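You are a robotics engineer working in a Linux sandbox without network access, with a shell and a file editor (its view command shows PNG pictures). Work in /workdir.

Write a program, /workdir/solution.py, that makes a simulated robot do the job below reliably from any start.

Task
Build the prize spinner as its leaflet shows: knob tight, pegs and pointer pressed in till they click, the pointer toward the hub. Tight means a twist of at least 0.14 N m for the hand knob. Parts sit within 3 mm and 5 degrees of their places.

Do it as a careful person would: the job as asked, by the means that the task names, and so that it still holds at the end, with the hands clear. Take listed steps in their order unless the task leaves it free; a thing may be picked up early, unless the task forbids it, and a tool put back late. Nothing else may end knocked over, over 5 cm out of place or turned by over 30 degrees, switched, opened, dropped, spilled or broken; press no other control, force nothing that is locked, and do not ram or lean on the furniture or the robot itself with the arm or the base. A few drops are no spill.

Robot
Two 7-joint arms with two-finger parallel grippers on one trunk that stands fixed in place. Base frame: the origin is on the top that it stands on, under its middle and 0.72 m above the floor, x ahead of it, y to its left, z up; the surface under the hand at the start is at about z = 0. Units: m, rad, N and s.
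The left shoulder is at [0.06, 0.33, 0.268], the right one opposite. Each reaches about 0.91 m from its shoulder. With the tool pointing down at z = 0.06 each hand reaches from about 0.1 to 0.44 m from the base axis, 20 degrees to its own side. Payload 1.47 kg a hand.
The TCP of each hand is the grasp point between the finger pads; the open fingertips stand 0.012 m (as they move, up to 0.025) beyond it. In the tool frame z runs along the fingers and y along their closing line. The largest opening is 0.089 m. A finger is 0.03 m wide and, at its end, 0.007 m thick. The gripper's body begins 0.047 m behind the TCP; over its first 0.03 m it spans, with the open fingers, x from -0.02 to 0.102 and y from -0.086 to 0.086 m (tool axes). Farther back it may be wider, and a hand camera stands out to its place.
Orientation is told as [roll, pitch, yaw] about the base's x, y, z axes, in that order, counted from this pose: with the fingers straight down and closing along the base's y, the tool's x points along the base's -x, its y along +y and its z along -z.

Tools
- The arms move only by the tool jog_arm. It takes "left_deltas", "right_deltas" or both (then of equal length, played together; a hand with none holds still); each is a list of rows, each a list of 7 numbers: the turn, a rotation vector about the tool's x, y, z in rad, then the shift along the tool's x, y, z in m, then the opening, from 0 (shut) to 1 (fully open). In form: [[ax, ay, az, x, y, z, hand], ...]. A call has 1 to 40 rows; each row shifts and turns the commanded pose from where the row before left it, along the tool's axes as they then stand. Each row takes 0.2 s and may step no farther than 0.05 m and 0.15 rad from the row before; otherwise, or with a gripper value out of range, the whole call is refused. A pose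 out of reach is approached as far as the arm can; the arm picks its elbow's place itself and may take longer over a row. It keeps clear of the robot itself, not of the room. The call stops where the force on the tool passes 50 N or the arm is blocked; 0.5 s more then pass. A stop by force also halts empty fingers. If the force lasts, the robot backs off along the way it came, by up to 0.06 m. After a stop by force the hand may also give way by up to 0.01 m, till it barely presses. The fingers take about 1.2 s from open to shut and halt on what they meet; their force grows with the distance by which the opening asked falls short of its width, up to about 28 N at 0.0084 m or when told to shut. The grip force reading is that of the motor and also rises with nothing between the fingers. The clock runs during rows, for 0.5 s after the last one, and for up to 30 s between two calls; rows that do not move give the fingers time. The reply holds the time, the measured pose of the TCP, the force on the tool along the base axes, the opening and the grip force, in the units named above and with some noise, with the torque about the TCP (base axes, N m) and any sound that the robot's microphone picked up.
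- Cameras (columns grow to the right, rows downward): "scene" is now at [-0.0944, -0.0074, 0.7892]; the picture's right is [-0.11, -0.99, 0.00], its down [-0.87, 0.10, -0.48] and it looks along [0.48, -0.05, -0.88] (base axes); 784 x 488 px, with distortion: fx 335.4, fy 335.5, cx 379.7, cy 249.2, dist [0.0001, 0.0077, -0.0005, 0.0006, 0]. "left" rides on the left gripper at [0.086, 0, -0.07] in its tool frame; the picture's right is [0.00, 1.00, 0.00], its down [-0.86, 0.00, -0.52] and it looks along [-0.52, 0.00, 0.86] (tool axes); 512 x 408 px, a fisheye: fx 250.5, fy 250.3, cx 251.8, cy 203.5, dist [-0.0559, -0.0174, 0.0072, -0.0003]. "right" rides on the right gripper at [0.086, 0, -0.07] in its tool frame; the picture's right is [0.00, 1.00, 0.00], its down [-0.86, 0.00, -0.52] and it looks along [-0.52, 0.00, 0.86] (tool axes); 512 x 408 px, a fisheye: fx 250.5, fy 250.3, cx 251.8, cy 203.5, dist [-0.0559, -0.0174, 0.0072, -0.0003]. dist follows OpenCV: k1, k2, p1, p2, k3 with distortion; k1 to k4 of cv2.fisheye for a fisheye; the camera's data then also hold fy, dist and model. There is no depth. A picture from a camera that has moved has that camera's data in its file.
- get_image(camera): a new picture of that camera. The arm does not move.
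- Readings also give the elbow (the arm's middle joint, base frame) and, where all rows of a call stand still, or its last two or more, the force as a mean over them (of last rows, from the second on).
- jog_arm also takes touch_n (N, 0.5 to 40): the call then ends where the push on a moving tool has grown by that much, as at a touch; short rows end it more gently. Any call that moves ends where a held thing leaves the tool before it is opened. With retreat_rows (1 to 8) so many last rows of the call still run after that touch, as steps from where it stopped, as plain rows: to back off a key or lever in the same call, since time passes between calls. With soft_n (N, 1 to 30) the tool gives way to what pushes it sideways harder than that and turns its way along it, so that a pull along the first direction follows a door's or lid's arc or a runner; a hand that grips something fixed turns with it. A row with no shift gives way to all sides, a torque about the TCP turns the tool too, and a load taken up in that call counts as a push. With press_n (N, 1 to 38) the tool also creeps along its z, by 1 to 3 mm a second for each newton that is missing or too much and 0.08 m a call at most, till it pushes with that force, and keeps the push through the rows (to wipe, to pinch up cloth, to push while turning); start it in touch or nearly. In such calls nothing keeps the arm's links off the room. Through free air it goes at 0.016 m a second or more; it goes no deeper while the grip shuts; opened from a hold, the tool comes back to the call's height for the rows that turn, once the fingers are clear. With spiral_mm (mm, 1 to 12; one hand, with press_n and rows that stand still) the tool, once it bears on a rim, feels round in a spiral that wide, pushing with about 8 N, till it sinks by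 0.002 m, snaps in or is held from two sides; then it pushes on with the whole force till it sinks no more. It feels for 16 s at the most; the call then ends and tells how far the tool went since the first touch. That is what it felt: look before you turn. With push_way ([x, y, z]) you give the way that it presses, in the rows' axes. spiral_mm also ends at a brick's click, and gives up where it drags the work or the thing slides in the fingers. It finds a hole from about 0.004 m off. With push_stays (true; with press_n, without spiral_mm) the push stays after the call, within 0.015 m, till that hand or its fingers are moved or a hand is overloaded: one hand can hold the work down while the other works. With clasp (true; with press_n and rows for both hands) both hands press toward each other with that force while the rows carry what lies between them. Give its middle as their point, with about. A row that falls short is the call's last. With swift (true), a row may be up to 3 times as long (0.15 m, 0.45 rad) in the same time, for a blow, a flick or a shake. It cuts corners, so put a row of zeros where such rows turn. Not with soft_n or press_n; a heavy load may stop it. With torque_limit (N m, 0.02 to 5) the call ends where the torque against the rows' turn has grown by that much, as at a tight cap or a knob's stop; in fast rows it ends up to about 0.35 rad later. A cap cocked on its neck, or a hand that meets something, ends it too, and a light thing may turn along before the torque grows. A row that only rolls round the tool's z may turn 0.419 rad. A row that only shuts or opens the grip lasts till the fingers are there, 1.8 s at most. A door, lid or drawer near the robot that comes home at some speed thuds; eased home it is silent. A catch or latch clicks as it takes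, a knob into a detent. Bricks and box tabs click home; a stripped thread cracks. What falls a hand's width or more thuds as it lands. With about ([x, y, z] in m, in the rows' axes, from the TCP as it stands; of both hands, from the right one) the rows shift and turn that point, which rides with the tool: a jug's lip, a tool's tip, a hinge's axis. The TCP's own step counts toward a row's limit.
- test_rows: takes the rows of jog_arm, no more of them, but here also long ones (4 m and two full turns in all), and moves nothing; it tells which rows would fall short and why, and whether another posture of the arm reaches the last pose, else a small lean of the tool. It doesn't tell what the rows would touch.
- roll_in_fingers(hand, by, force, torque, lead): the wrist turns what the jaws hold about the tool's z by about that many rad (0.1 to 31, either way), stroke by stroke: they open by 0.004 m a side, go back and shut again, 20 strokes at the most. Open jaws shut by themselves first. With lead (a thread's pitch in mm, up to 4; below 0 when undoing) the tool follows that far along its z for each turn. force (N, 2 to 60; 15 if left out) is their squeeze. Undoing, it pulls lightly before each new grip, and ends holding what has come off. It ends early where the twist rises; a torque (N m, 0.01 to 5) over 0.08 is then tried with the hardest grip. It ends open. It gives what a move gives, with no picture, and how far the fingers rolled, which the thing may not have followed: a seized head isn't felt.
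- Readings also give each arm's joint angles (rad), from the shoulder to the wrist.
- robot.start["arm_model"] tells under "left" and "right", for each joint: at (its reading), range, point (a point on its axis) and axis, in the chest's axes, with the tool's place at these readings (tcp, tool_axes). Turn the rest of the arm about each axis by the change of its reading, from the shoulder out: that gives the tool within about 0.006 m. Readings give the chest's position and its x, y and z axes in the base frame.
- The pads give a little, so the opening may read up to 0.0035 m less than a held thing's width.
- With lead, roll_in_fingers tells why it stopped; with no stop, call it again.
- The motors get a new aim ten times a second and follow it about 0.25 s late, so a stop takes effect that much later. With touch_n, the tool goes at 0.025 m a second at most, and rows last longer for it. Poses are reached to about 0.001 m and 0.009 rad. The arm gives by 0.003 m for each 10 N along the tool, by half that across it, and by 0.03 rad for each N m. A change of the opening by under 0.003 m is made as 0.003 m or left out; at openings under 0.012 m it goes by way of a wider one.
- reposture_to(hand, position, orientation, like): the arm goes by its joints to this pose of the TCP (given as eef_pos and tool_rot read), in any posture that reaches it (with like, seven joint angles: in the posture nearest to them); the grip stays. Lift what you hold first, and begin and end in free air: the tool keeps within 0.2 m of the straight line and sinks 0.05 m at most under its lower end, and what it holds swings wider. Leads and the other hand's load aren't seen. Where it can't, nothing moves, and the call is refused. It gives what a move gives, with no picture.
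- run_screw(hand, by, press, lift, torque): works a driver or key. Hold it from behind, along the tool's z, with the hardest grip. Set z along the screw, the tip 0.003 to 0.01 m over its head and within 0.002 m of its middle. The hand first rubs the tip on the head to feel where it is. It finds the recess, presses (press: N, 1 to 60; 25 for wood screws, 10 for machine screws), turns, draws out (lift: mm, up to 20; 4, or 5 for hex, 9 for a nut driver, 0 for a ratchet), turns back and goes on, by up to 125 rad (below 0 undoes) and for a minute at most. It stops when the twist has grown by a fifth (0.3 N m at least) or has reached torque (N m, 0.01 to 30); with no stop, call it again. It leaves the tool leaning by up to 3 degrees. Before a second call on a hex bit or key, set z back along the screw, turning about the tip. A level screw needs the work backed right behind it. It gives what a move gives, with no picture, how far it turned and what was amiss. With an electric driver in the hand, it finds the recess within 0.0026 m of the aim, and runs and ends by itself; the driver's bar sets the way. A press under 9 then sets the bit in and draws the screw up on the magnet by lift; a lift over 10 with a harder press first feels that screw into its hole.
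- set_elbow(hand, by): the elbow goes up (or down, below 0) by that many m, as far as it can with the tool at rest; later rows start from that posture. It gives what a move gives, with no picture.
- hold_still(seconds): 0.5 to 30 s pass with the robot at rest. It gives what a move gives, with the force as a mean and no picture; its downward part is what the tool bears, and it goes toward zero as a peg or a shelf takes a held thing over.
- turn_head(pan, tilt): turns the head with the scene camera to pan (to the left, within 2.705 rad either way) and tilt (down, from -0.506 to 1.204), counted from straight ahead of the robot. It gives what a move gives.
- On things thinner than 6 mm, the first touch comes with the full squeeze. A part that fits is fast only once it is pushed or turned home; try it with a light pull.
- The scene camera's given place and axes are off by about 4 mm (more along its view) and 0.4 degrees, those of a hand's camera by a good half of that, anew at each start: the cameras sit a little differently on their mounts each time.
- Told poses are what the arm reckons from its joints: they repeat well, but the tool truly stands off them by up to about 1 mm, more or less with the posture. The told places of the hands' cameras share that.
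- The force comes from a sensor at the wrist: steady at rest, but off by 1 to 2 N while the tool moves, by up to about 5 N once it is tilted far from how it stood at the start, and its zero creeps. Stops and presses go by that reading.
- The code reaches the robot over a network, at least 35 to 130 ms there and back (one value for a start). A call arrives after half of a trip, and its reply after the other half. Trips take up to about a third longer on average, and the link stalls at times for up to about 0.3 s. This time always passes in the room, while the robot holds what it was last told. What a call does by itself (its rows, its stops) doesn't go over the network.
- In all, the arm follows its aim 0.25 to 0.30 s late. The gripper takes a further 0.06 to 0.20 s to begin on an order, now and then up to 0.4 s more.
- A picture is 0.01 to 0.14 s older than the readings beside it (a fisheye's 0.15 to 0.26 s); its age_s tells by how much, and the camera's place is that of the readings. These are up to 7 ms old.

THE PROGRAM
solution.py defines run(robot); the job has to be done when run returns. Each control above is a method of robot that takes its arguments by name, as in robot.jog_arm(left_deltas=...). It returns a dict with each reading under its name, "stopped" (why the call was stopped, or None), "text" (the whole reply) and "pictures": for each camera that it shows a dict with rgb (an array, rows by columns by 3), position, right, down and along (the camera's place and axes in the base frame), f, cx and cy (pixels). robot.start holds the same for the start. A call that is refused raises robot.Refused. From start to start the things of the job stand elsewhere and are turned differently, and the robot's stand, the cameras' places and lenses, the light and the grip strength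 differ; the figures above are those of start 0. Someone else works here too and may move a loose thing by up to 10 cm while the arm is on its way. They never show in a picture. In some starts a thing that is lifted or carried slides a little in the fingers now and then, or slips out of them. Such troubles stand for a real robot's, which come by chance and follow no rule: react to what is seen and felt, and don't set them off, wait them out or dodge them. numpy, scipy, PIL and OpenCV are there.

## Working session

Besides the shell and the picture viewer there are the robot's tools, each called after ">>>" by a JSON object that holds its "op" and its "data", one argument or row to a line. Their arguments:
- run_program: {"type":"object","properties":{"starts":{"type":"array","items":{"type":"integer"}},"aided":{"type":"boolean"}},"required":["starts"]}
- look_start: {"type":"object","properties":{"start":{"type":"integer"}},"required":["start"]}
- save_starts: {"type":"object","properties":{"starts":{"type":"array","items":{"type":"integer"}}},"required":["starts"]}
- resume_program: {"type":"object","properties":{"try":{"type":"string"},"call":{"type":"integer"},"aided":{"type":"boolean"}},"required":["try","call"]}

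Start 0 reads:
t: 0.0
left_eef_pos: [0.459, -0.0593, 0.2569]
left_tool_rot: [0.0, 0.0, 0.0]
left_ft_force: [0.0, 0.0, 0.0]
left_wrist_torque: [0.0, 0.0, 0.0]
left_width: 0.0888
left_grip_force: 0.1
left_joint angles: [0.588, 0.286, 0.216, 1.6, -0.063, 1.26, -2.327]
left_elbow: [0.1641, 0.2468, 0.5351]
right_eef_pos: [0.3956, -0.504, 0.2838]
right_tool_rot: [0.0, 0.0, 0.0]
right_ft_force: [0.0, 0.0, 0.0]
right_wrist_torque: [0.0, 0.0, 0.0]
right_width: 0.0888
right_grip_force: 0.1
right_joint angles: [-1.107, -0.4, 0.534, 2.215, 0.208, 1.283, 2.475]
right_elbow: [0.051, -0.2531, 0.555]
chest position: [-0.0001, -0.0001, 0.268]
chest axes: [[1.0, 0.0, 0.0], [0.0, 1.0, 0.0], [0.0, 0.0, 1.0]]
head pan, tilt: [-0.113, 1.066]
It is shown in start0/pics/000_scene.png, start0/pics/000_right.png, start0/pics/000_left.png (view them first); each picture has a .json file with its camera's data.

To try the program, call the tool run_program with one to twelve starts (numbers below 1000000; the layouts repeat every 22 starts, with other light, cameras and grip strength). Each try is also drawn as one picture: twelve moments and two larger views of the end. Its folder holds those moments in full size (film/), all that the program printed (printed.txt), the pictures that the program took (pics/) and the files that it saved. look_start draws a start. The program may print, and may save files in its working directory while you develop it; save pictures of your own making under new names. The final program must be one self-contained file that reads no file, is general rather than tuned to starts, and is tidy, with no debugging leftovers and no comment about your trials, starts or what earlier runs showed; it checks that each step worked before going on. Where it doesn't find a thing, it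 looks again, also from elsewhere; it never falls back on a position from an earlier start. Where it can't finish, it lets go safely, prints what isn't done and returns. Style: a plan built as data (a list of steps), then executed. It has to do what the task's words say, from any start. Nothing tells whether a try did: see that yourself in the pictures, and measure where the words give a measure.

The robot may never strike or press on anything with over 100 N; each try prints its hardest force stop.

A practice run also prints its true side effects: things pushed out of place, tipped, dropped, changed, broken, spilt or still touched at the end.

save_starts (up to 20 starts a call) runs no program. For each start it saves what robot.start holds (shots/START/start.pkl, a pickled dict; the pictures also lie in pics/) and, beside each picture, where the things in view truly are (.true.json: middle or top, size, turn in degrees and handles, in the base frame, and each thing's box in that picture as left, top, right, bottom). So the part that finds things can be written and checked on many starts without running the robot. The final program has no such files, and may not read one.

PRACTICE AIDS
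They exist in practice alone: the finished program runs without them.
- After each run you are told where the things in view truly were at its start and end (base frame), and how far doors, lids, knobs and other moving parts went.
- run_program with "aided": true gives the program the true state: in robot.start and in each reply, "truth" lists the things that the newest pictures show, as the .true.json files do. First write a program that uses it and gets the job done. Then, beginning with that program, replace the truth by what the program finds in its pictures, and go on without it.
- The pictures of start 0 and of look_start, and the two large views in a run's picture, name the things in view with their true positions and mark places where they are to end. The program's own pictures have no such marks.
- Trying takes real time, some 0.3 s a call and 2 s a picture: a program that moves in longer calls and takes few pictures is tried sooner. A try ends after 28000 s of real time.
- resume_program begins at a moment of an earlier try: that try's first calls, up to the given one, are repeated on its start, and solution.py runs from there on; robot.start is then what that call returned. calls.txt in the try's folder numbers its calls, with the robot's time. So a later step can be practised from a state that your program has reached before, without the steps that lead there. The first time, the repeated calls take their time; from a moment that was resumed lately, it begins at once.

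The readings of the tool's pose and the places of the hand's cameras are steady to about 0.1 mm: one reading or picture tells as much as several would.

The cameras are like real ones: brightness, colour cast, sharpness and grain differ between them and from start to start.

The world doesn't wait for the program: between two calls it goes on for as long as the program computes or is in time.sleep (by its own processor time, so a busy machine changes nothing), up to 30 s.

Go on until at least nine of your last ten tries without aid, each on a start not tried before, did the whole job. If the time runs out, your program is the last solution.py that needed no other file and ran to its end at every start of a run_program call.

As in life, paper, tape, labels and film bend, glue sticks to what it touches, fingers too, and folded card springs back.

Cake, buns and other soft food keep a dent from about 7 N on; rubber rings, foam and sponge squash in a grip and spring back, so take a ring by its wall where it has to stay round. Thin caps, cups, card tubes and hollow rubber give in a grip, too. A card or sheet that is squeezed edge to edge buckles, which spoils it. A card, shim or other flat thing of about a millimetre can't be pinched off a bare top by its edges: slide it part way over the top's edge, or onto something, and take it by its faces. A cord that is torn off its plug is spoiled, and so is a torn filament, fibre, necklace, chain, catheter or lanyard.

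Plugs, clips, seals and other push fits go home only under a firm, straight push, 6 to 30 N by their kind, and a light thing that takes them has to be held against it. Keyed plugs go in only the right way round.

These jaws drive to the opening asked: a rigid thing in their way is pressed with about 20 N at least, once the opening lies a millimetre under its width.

```bash
cd /workdir; ls -laR . | head -50; for f in start0/pics/*.json; do echo $f; cat $f; echo; done; nproc; free -g; python3 -c "import cv2, scipy, numpy, sys; print(cv2.__version__, scipy.__version__, numpy.__version__, sys.version)"
```

```text
.:
total 16
drwxr-xr-x  4 agent agent 4096 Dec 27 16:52 .
drwxr-xr-x 22 root  root  4096 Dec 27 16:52 ..
drwxr-xr-x  2 agent agent 4096 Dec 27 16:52 pics
drwxr-xr-x  3 agent agent 4096 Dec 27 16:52 start0

./pics:
total 8
drwxr-xr-x 2 agent agent 4096 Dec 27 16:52 .
drwxr-xr-x 4 agent agent 4096 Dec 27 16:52 ..

./start0:
total 12
drwxr-xr-x 3 agent agent 4096 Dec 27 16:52 .
drwxr-xr-x 4 agent agent 4096 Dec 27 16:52 ..
drwxr-xr-x 2 agent agent 4096 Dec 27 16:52 pics

./start0/pics:
total 1160
drwxr-xr-x 2 agent agent   4096 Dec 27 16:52 .
drwxr-xr-x 3 agent agent   4096 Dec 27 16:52 ..
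-rw-r--r-- 1 agent agent    276 Jan  1  1970 000_left.json
-rw-r--r-- 1 agent agent 357575 Jan  1  1970 000_left.png
-rw-r--r-- 1 agent agent    276 Jan  1  1970 000_right.json
-rw-r--r-- 1 agent agent 289969 Jan  1  1970 000_right.png
-rw-r--r-- 1 agent agent    279 Jan  1  1970 000_scene.json
-rw-r--r-- 1 agent agent 513206 Jan  1  1970 000_scene.png
start0/pics/000_left.json
{"position": [0.3736, -0.0594, 0.3271], "right": [-0.0008, 1.0, -0.0014], "down": [0.8553, 0.0014, 0.5182], "along": [0.5182, -0.0008, -0.8553], "f": 250.5, "cx": 251.8, "cy": 203.5, "fy": 250.3, "dist": [-0.0559, -0.0174, 0.0072, -0.0003], "model": "fisheye", "age_s": 0.184}
start0/pics/000_right.json
{"position": [0.3102, -0.5042, 0.3551], "right": [-0.0007, 1.0, -0.0007], "down": [0.8553, 0.0011, 0.5182], "along": [0.5182, -0.0002, -0.8553], "f": 250.5, "cx": 251.8, "cy": 203.5, "fy": 250.3, "dist": [-0.0559, -0.0174, 0.0072, -0.0003], "model": "fisheye", "age_s": 0.226}
start0/pics/000_scene.json
{"position": [-0.0944, -0.0074, 0.7892], "right": [-0.1125, -0.9937, 0.0], "down": [-0.8702, 0.0985, -0.4828], "along": [0.4798, -0.0543, -0.8757], "f": 335.4, "cx": 379.7, "cy": 249.2, "fy": 335.5, "dist": [0.0001, 0.0077, -0.0005, 0.0006, 0], "model": "radial", "age_s": 0.051}
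2
               total        used        free      shared  buff/cache   available
Mem:               3           0           3           0           0           3
Swap:              0           0           0
4.12.0 1.16.1 2.3.5 3.13.15 (main, Aug  5 2026, 12:25:43) [GCC 15.3.0]
```

View /workdir/start0/pics/000_scene.png

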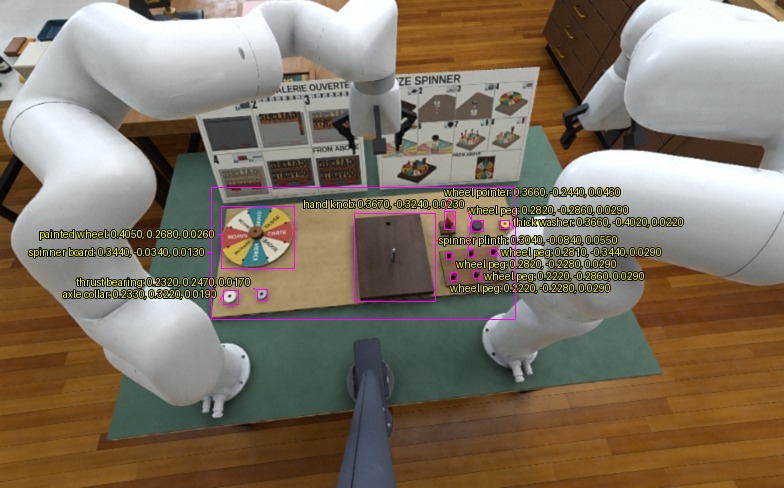

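View /workdir/start0/pics/000_left.png

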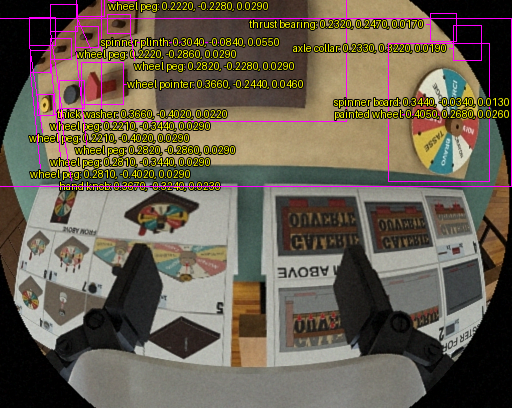

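View /workdir/start0/pics/000_right.png

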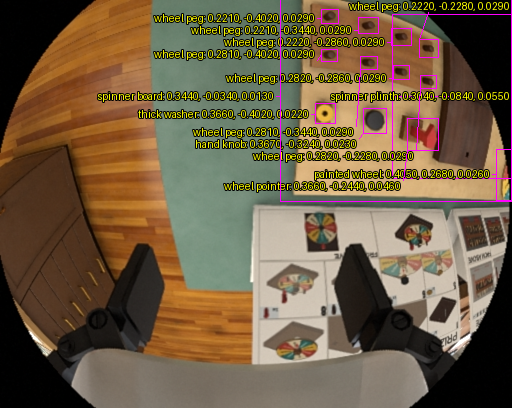

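>>> {"op": "save_starts", "data": {
  "starts": [0,1,2,3,4,5,6,7,8,9,10,11,12,13,14,15,16,17,18,19]
}}

```text
shots/0: start.pkl, pics/000_scene.true.json, pics/000_right.true.json, pics/000_left.true.json
shots/1: start.pkl, pics/000_scene.true.json, pics/000_right.true.json, pics/000_left.true.json
shots/2: start.pkl, pics/000_scene.true.json, pics/000_right.true.json, pics/000_left.true.json
shots/3: start.pkl, pics/000_scene.true.json, pics/000_right.true.json, pics/000_left.true.json
shots/4: start.pkl, pics/000_scene.true.json, pics/000_right.true.json, pics/000_left.true.json
shots/5: start.pkl, pics/000_scene.true.json, pics/000_right.true.json, pics/000_left.true.json
shots/6: start.pkl, pics/000_scene.true.json, pics/000_right.true.json, pics/000_left.true.json
shots/7: start.pkl, pics/000_scene.true.json, pics/000_right.true.json, pics/000_left.true.json
shots/8: start.pkl, pics/000_scene.true.json, pics/000_right.true.json, pics/000_left.true.json
shots/9: start.pkl, pics/000_scene.true.json, pics/000_right.true.json, pics/000_left.true.json
shots/10: start.pkl, pics/000_scene.true.json, pics/000_right.true.json, pics/000_left.true.json
shots/11: start.pkl, pics/000_scene.true.json, pics/000_right.true.json, pics/000_left.true.json
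shots/12: start.pkl, pics/000_scene.true.json, pics/000_right.true.json, pics/000_left.true.json
shots/13: start.pkl, pics/000_scene.true.json, pics/000_right.true.json, pics/000_left.true.json
shots/14: start.pkl, pics/000_scene.true.json, pics/000_right.true.json, pics/000_left.true.json
shots/15: start.pkl, pics/000_scene.true.json, pics/000_right.true.json, pics/000_left.true.json
shots/16: start.pkl, pics/000_scene.true.json, pics/000_right.true.json, pics/000_left.true.json
shots/17: start.pkl, pics/000_scene.true.json, pics/000_right.true.json, pics/000_left.true.json
shots/18: start.pkl, pics/000_scene.true.json, pics/000_right.true.json, pics/000_left.true.json
shots/19: start.pkl, pics/000_scene.true.json, pics/000_right.true.json, pics/000_left.true.json
```

>>> {"op": "look_start", "data": {
  "start": 1
}}

```text
t: 0.0
left_eef_pos: [0.3897, -0.0414, 0.3047]
left_tool_rot: [0.0, 0.0, 0.0]
left_ft_force: [0.0, 0.0, 0.0]
left_wrist_torque: [0.0, 0.0, 0.0]
left_width: 0.0889
left_grip_force: 0.0
left_joint angles: [0.771, 0.058, 0.075, 1.752, -0.005, 1.332, -2.293]
left_elbow: [0.1071, 0.2789, 0.5579]
right_eef_pos: [0.3944, -0.497, 0.3582]
right_tool_rot: [0.0, -0.001, 0.0]
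right_ft_force: [0.0, 0.0, 0.0]
right_wrist_torque: [0.0, 0.0, 0.0]
right_width: 0.0889
right_grip_force: 0.0
right_joint angles: [-1.159, -0.424, 0.541, 2.012, 0.215, 1.499, 2.468]
right_elbow: [0.0529, -0.246, 0.5541]
chest position: [0.0001, -0.0001, 0.2679]
chest axes: [[1.0, 0.0, 0.0], [0.0, 1.0, 0.0], [0.0, 0.0, 1.0]]
head pan, tilt: [0.031, 1.063]
pictures: runs/002_start1/pics/000_scene.png, runs/002_start1/pics/000_right.png, runs/002_start1/pics/000_left.png
```

```bash
cd /workdir; ls shots/0 shots/0/pics; cat shots/0/pics/000_scene.true.json; python3 -c "
import pickle
d=pickle.load(open('shots/0/start.pkl','rb'))
for k,v in d.items():
    if k=='pictures':
        for c,p in v.items(): print(c,{a:(b.shape if hasattr(b,'shape') and b.ndim>1 else b) for a,b in p.items()})
    else: print(k,':',v)
"
```

```text
shots/0:
pics
start.pkl

shots/0/pics:
000_left.json
000_left.png
000_left.true.json
000_right.json
000_right.png
000_right.true.json
000_scene.json
000_scene.png
000_scene.true.json
{"time_s": 0.0, "things": [{"name": "spinner plinth", "centre": [0.304, -0.084, 0.055], "size": [0.18, 0.23, 0.086], "yaw": -91.0, "tilt": 0, "foot_top_z": [0.012, 0.098], "box": [354, 213, 435, 301]}, {"name": "axle collar", "centre": [0.233, 0.322, 0.019], "size": [0.03, 0.03, 0.014], "yaw": -91.0, "tilt": 0, "foot_top_z": [0.012, 0.026], "box": [223, 290, 238, 304]}, {"name": "thrust bearing", "centre": [0.232, 0.247, 0.017], "size": [0.024, 0.024, 0.009], "yaw": -91.0, "tilt": 0, "foot_top_z": [0.012, 0.021], "box": [257, 289, 267, 300]}, {"name": "thick washer", "centre": [0.366, -0.402, 0.022], "size": [0.026, 0.026, 0.004], "yaw": -91.0, "tilt": 0, "foot_top_z": [0.02, 0.024], "box": [500, 220, 509, 228]}, {"name": "painted wheel", "centre": [0.405, 0.268, 0.026], "size":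 [0.19, 0.19, 0.027], "yaw": -91.0, "tilt": 0, "foot_top_z": [0.012, 0.039], "box": [221, 206, 294, 268]}, {"name": "wheel peg", "centre": [0.222, -0.228, 0.029], "size": [0.012, 0.012, 0.03], "yaw": -1.0, "tilt": 0, "foot_top_z": [0.014, 0.044], "box": [450, 272, 457, 280]}, {"name": "wheel peg", "centre": [0.222, -0.286, 0.029], "size": [0.012, 0.012, 0.03], "yaw": -1.0, "tilt": 0, "foot_top_z": [0.014, 0.044], "box": [473, 271, 480, 278]}, {"name": "wheel peg", "centre": [0.221, -0.344, 0.029], "size": [0.012, 0.012, 0.03], "yaw": -1.0, "tilt": 0, "foot_top_z": [0.014, 0.044]}, {"name": "wheel peg", "centre": [0.221, -0.402, 0.029], "size": [0.012, 0.012, 0.03], "yaw": -1.0, "tilt": 0, "foot_top_z": [0.014, 0.044]}, {"name": "wheel peg", "centre": [0.282, -0.228, 0.029], "size": [0.012, 0.012, 0.03], "yaw": -1.0, "tilt": 0, "foot_top_z": [0.014, 0.044], "box": [446, 252, 452, 259]}, {"name": "wheel peg", "centre": [0.282, -0.286, 0.029], "size": [0.012, 0.012, 0.03], "yaw": -1.0, "tilt": 0, "foot_top_z": [0.014, 0.044], "box": [468, 249, 474, 257]}, {"name": "wheel peg", "centre": [0.281, -0.344, 0.029], "size": [0.012, 0.012, 0.03], "yaw": -1.0, "tilt": 0, "foot_top_z": [0.014, 0.044], "box": [490, 248, 497, 255]}, {"name": "wheel peg", "centre": [0.281, -0.402, 0.029], "size": [0.012, 0.012, 0.03], "yaw": -1.0, "tilt": 0, "foot_top_z": [0.014, 0.044]}, {"name": "hand knob", "centre": [0.367, -0.324, 0.023], "size": [0.032, 0.032, 0.021], "yaw": -1.0, "tilt": 0, "foot_top_z": [0.012, 0.033], "box": [471, 220, 483, 231]}, {"name": "wheel pointer", "centre": [0.366, -0.244, 0.046], "size": [0.022, 0.037, 0.064], "yaw": -91.0, "tilt": 0, "foot_top_z": [0.014, 0.078], "box": [444, 211, 455, 229]}, {"name": "spinner board", "centre": [0.344, -0.034, 0.013], "size": [0.8,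 0.32, 0.026], "yaw": -91.0, "tilt": 0, "foot_top_z": [0.0, 0.026], "box": [211, 187, 515, 319]}]}stopped : None
text : t: 0.0
left_eef_pos: [0.459, -0.0593, 0.2569]
left_tool_rot: [0.0, 0.0, 0.0]
left_ft_force: [0.0, 0.0, 0.0]
left_wrist_torque: [0.0, 0.0, 0.0]
left_width: 0.0888
left_grip_force: 0.1
left_joint angles: [0.588, 0.286, 0.216, 1.6, -0.063, 1.26, -2.327]
left_elbow: [0.1641, 0.2468, 0.5351]
right_eef_pos: [0.3956, -0.504, 0.2838]
right_tool_rot: [0.0, 0.0, 0.0]
right_ft_force: [0.0, 0.0, 0.0]
right_wrist_torque: [0.0, 0.0, 0.0]
right_width: 0.0888
right_grip_force: 0.1
right_joint angles: [-1.107, -0.4, 0.534, 2.215, 0.208, 1.283, 2.475]
right_elbow: [0.051, -0.2531, 0.555]
chest position: [-0.0001, -0.0001, 0.268]
chest axes: [[1.0, 0.0, 0.0], [0.0, 1.0, 0.0], [0.0, 0.0, 1.0]]
head pan, tilt: [-0.113, 1.066]
t : 0.0
left_eef_pos : [0.459, -0.0593, 0.2569]
left_tool_rot : [0.0, 0.0, 0.0]
left_ft_force : [0.0, 0.0, 0.0]
left_wrist_torque : [0.0, 0.0, 0.0]
left_width : 0.0888
left_grip_force : 0.1
left_joint angles : [0.588, 0.286, 0.216, 1.6, -0.063, 1.26, -2.327]
left_elbow : [0.1641, 0.2468, 0.5351]
right_eef_pos : [0.3956, -0.504, 0.2838]
right_tool_rot : [0.0, 0.0, 0.0]
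right_ft_force : [0.0, 0.0, 0.0]
right_wrist_torque : [0.0, 0.0, 0.0]
right_width : 0.0888
right_grip_force : 0.1
right_joint angles : [-1.107, -0.4, 0.534, 2.215, 0.208, 1.283, 2.475]
right_elbow : [0.051, -0.2531, 0.555]
chest position : [-0.0001, -0.0001, 0.268]
chest axes : [[1.0, 0.0, 0.0], [0.0, 1.0, 0.0], [0.0, 0.0, 1.0]]
head pan, tilt : [-0.113, 1.066]
scene {'position': array([-0.0944, -0.0074,  0.7892]), 'right': array([-0.1125, -0.9937,  0.    ]), 'down': array([-0.8702,  0.0985, -0.4828]), 'along': array([ 0.4798, -0.0543, -0.8757]), 'f': 335.4, 'cx': 379.7, 'cy': 249.2, 'fy': 335.5, 'dist': array([ 0.0001,  0.0077, -0.0005,  0.0006,  0.    ]), 'model': 'radial', 'age_s': 0.051, 'rgb': (488, 784, 3)}
right {'position': array([ 0.3102, -0.5042,  0.3551]), 'right': array([-7.e-04,  1.e+00, -7.e-04]), 'down': array([0.8553, 0.0011, 0.5182]), 'along': array([ 5.182e-01, -2.000e-04, -8.553e-01]), 'f': 250.5, 'cx': 251.8, 'cy': 203.5, 'fy': 250.3, 'dist': array([-0.0559, -0.0174,  0.0072, -0.0003]), 'model': 'fisheye', 'age_s': 0.226, 'rgb': (408, 512, 3)}
left {'position': array([ 0.3736, -0.0594,  0.3271]), 'right': array([-8.0e-04,  1.0e+00, -1.4e-03]), 'down': array([0.8553, 0.0014, 0.5182]), 'along': array([ 5.182e-01, -8.000e-04, -8.553e-01]), 'f': 250.5, 'cx': 251.8, 'cy': 203.5, 'fy': 250.3, 'dist': array([-0.0559, -0.0174,  0.0072, -0.0003]), 'model': 'fisheye', 'age_s': 0.184, 'rgb': (408, 512, 3)}
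arm_model : {'left': {'at': [0.58835, 0.28693, 0.21625, 1.60099, -0.0637, 1.26065, -2.32583], 'range': [[-3.05433, 3.05433], [-2.02458, 2.05949], [-3.05433, 3.05433], [-0.05236, 3.15905], [-3.05433, 3.05433], [-1.65806, 3.10669], [-3.05433, 3.05433]], 'point': [[0.06, 0.33, 0.0], [0.06, 0.33, 0.0], [0.129, 0.284, 0.2811], [0.1636, 0.2473, 0.2666], [0.407, -0.0039, 0.2357], [0.407, -0.0039, 0.2357], [0.4591, -0.0593, 0.1387]], 'axis': [[0.0, 0.0, -1.0], [0.555, 0.8318, 0.0], [-0.2354, 0.157, -0.9591], [0.7132, 0.6983, -0.0607], [-0.6528, 0.6933, 0.3052], [0.728, 0.6856, -0.0001], [0.0001, 0.0001, 1.0]], 'slides': [False, False, False, False, False, False, False], 'tcp': [0.4591, -0.0593, -0.0111], 'tool_axes': [[-1.0, -0.0004, 0.0001], [-0.0004, 1.0, -0.0001], [-0.0001, -0.0001, -1.0]]}, 'right': {'at': [-1.10619, -0.4002, 0.53442, 2.21465, 0.20839, 1.28299, 2.47418], 'range': [[-3.05433, 3.05433], [-2.02458, 2.05949], [-3.05433, 3.05433], [-0.05236, 3.15905], [-3.05433, 3.05433], [-1.65806, 3.10669], [-3.05433, 3.05433]], 'point': [[0.06, -0.33, 0.0], [0.06, -0.33, 0.0], [0.0089, -0.2279, 0.2699], [0.0514, -0.2532, 0.2875], [0.3362, -0.4571, 0.2627], [0.3362, -0.4571, 0.2627], [0.3958, -0.5041, 0.1656]], 'axis': [[0.0, 0.0, 1.0], [0.894, 0.4481, 0.0], [-0.1746, 0.3483, 0.921], [0.5592, 0.805, -0.1984], [0.753, -0.5933, -0.2847], [0.6188, 0.7855, -0.0002], [-0.0009, 0.0004, -1.0]], 'slides': [False, False, False, False, False, False, False], 'tcp': [0.3957, -0.504, 0.0158], 'tool_axes': [[-1.0, -0.0002, 0.0009], [-0.0002, 1.0, 0.0005], [-0.0009, 0.0004, -1.0]]}}
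```

>>> {"op": "save_starts", "data": {
  "starts": [20,21,22,23,24,25,26,27,28,29,30,31,32,33,34,35,36,37,38,39]
}}

```text
shots/20: start.pkl, pics/000_scene.true.json, pics/000_right.true.json, pics/000_left.true.json
shots/21: start.pkl, pics/000_scene.true.json, pics/000_right.true.json, pics/000_left.true.json
shots/22: start.pkl, pics/000_scene.true.json, pics/000_right.true.json, pics/000_left.true.json
shots/23: start.pkl, pics/000_scene.true.json, pics/000_right.true.json, pics/000_left.true.json
shots/24: start.pkl, pics/000_scene.true.json, pics/000_right.true.json, pics/000_left.true.json
shots/25: start.pkl, pics/000_scene.true.json, pics/000_right.true.json, pics/000_left.true.json
shots/26: start.pkl, pics/000_scene.true.json, pics/000_right.true.json, pics/000_left.true.json
shots/27: start.pkl, pics/000_scene.true.json, pics/000_right.true.json, pics/000_left.true.json
shots/28: start.pkl, pics/000_scene.true.json, pics/000_right.true.json, pics/000_left.true.json
shots/29: start.pkl, pics/000_scene.true.json, pics/000_right.true.json, pics/000_left.true.json
shots/30: start.pkl, pics/000_scene.true.json, pics/000_right.true.json, pics/000_left.true.json
shots/31: start.pkl, pics/000_scene.true.json, pics/000_right.true.json, pics/000_left.true.json
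shots/32: start.pkl, pics/000_scene.true.json, pics/000_right.true.json, pics/000_left.true.json
shots/33: start.pkl, pics/000_scene.true.json, pics/000_right.true.json, pics/000_left.true.json
shots/34: start.pkl, pics/000_scene.true.json, pics/000_right.true.json, pics/000_left.true.json
shots/35: start.pkl, pics/000_scene.true.json, pics/000_right.true.json, pics/000_left.true.json
shots/36: start.pkl, pics/000_scene.true.json, pics/000_right.true.json, pics/000_left.true.json
shots/37: start.pkl, pics/000_scene.true.json, pics/000_right.true.json, pics/000_left.true.json
shots/38: start.pkl, pics/000_scene.true.json, pics/000_right.true.json, pics/000_left.true.json
shots/39: start.pkl, pics/000_scene.true.json, pics/000_right.true.json, pics/000_left.true.json
```

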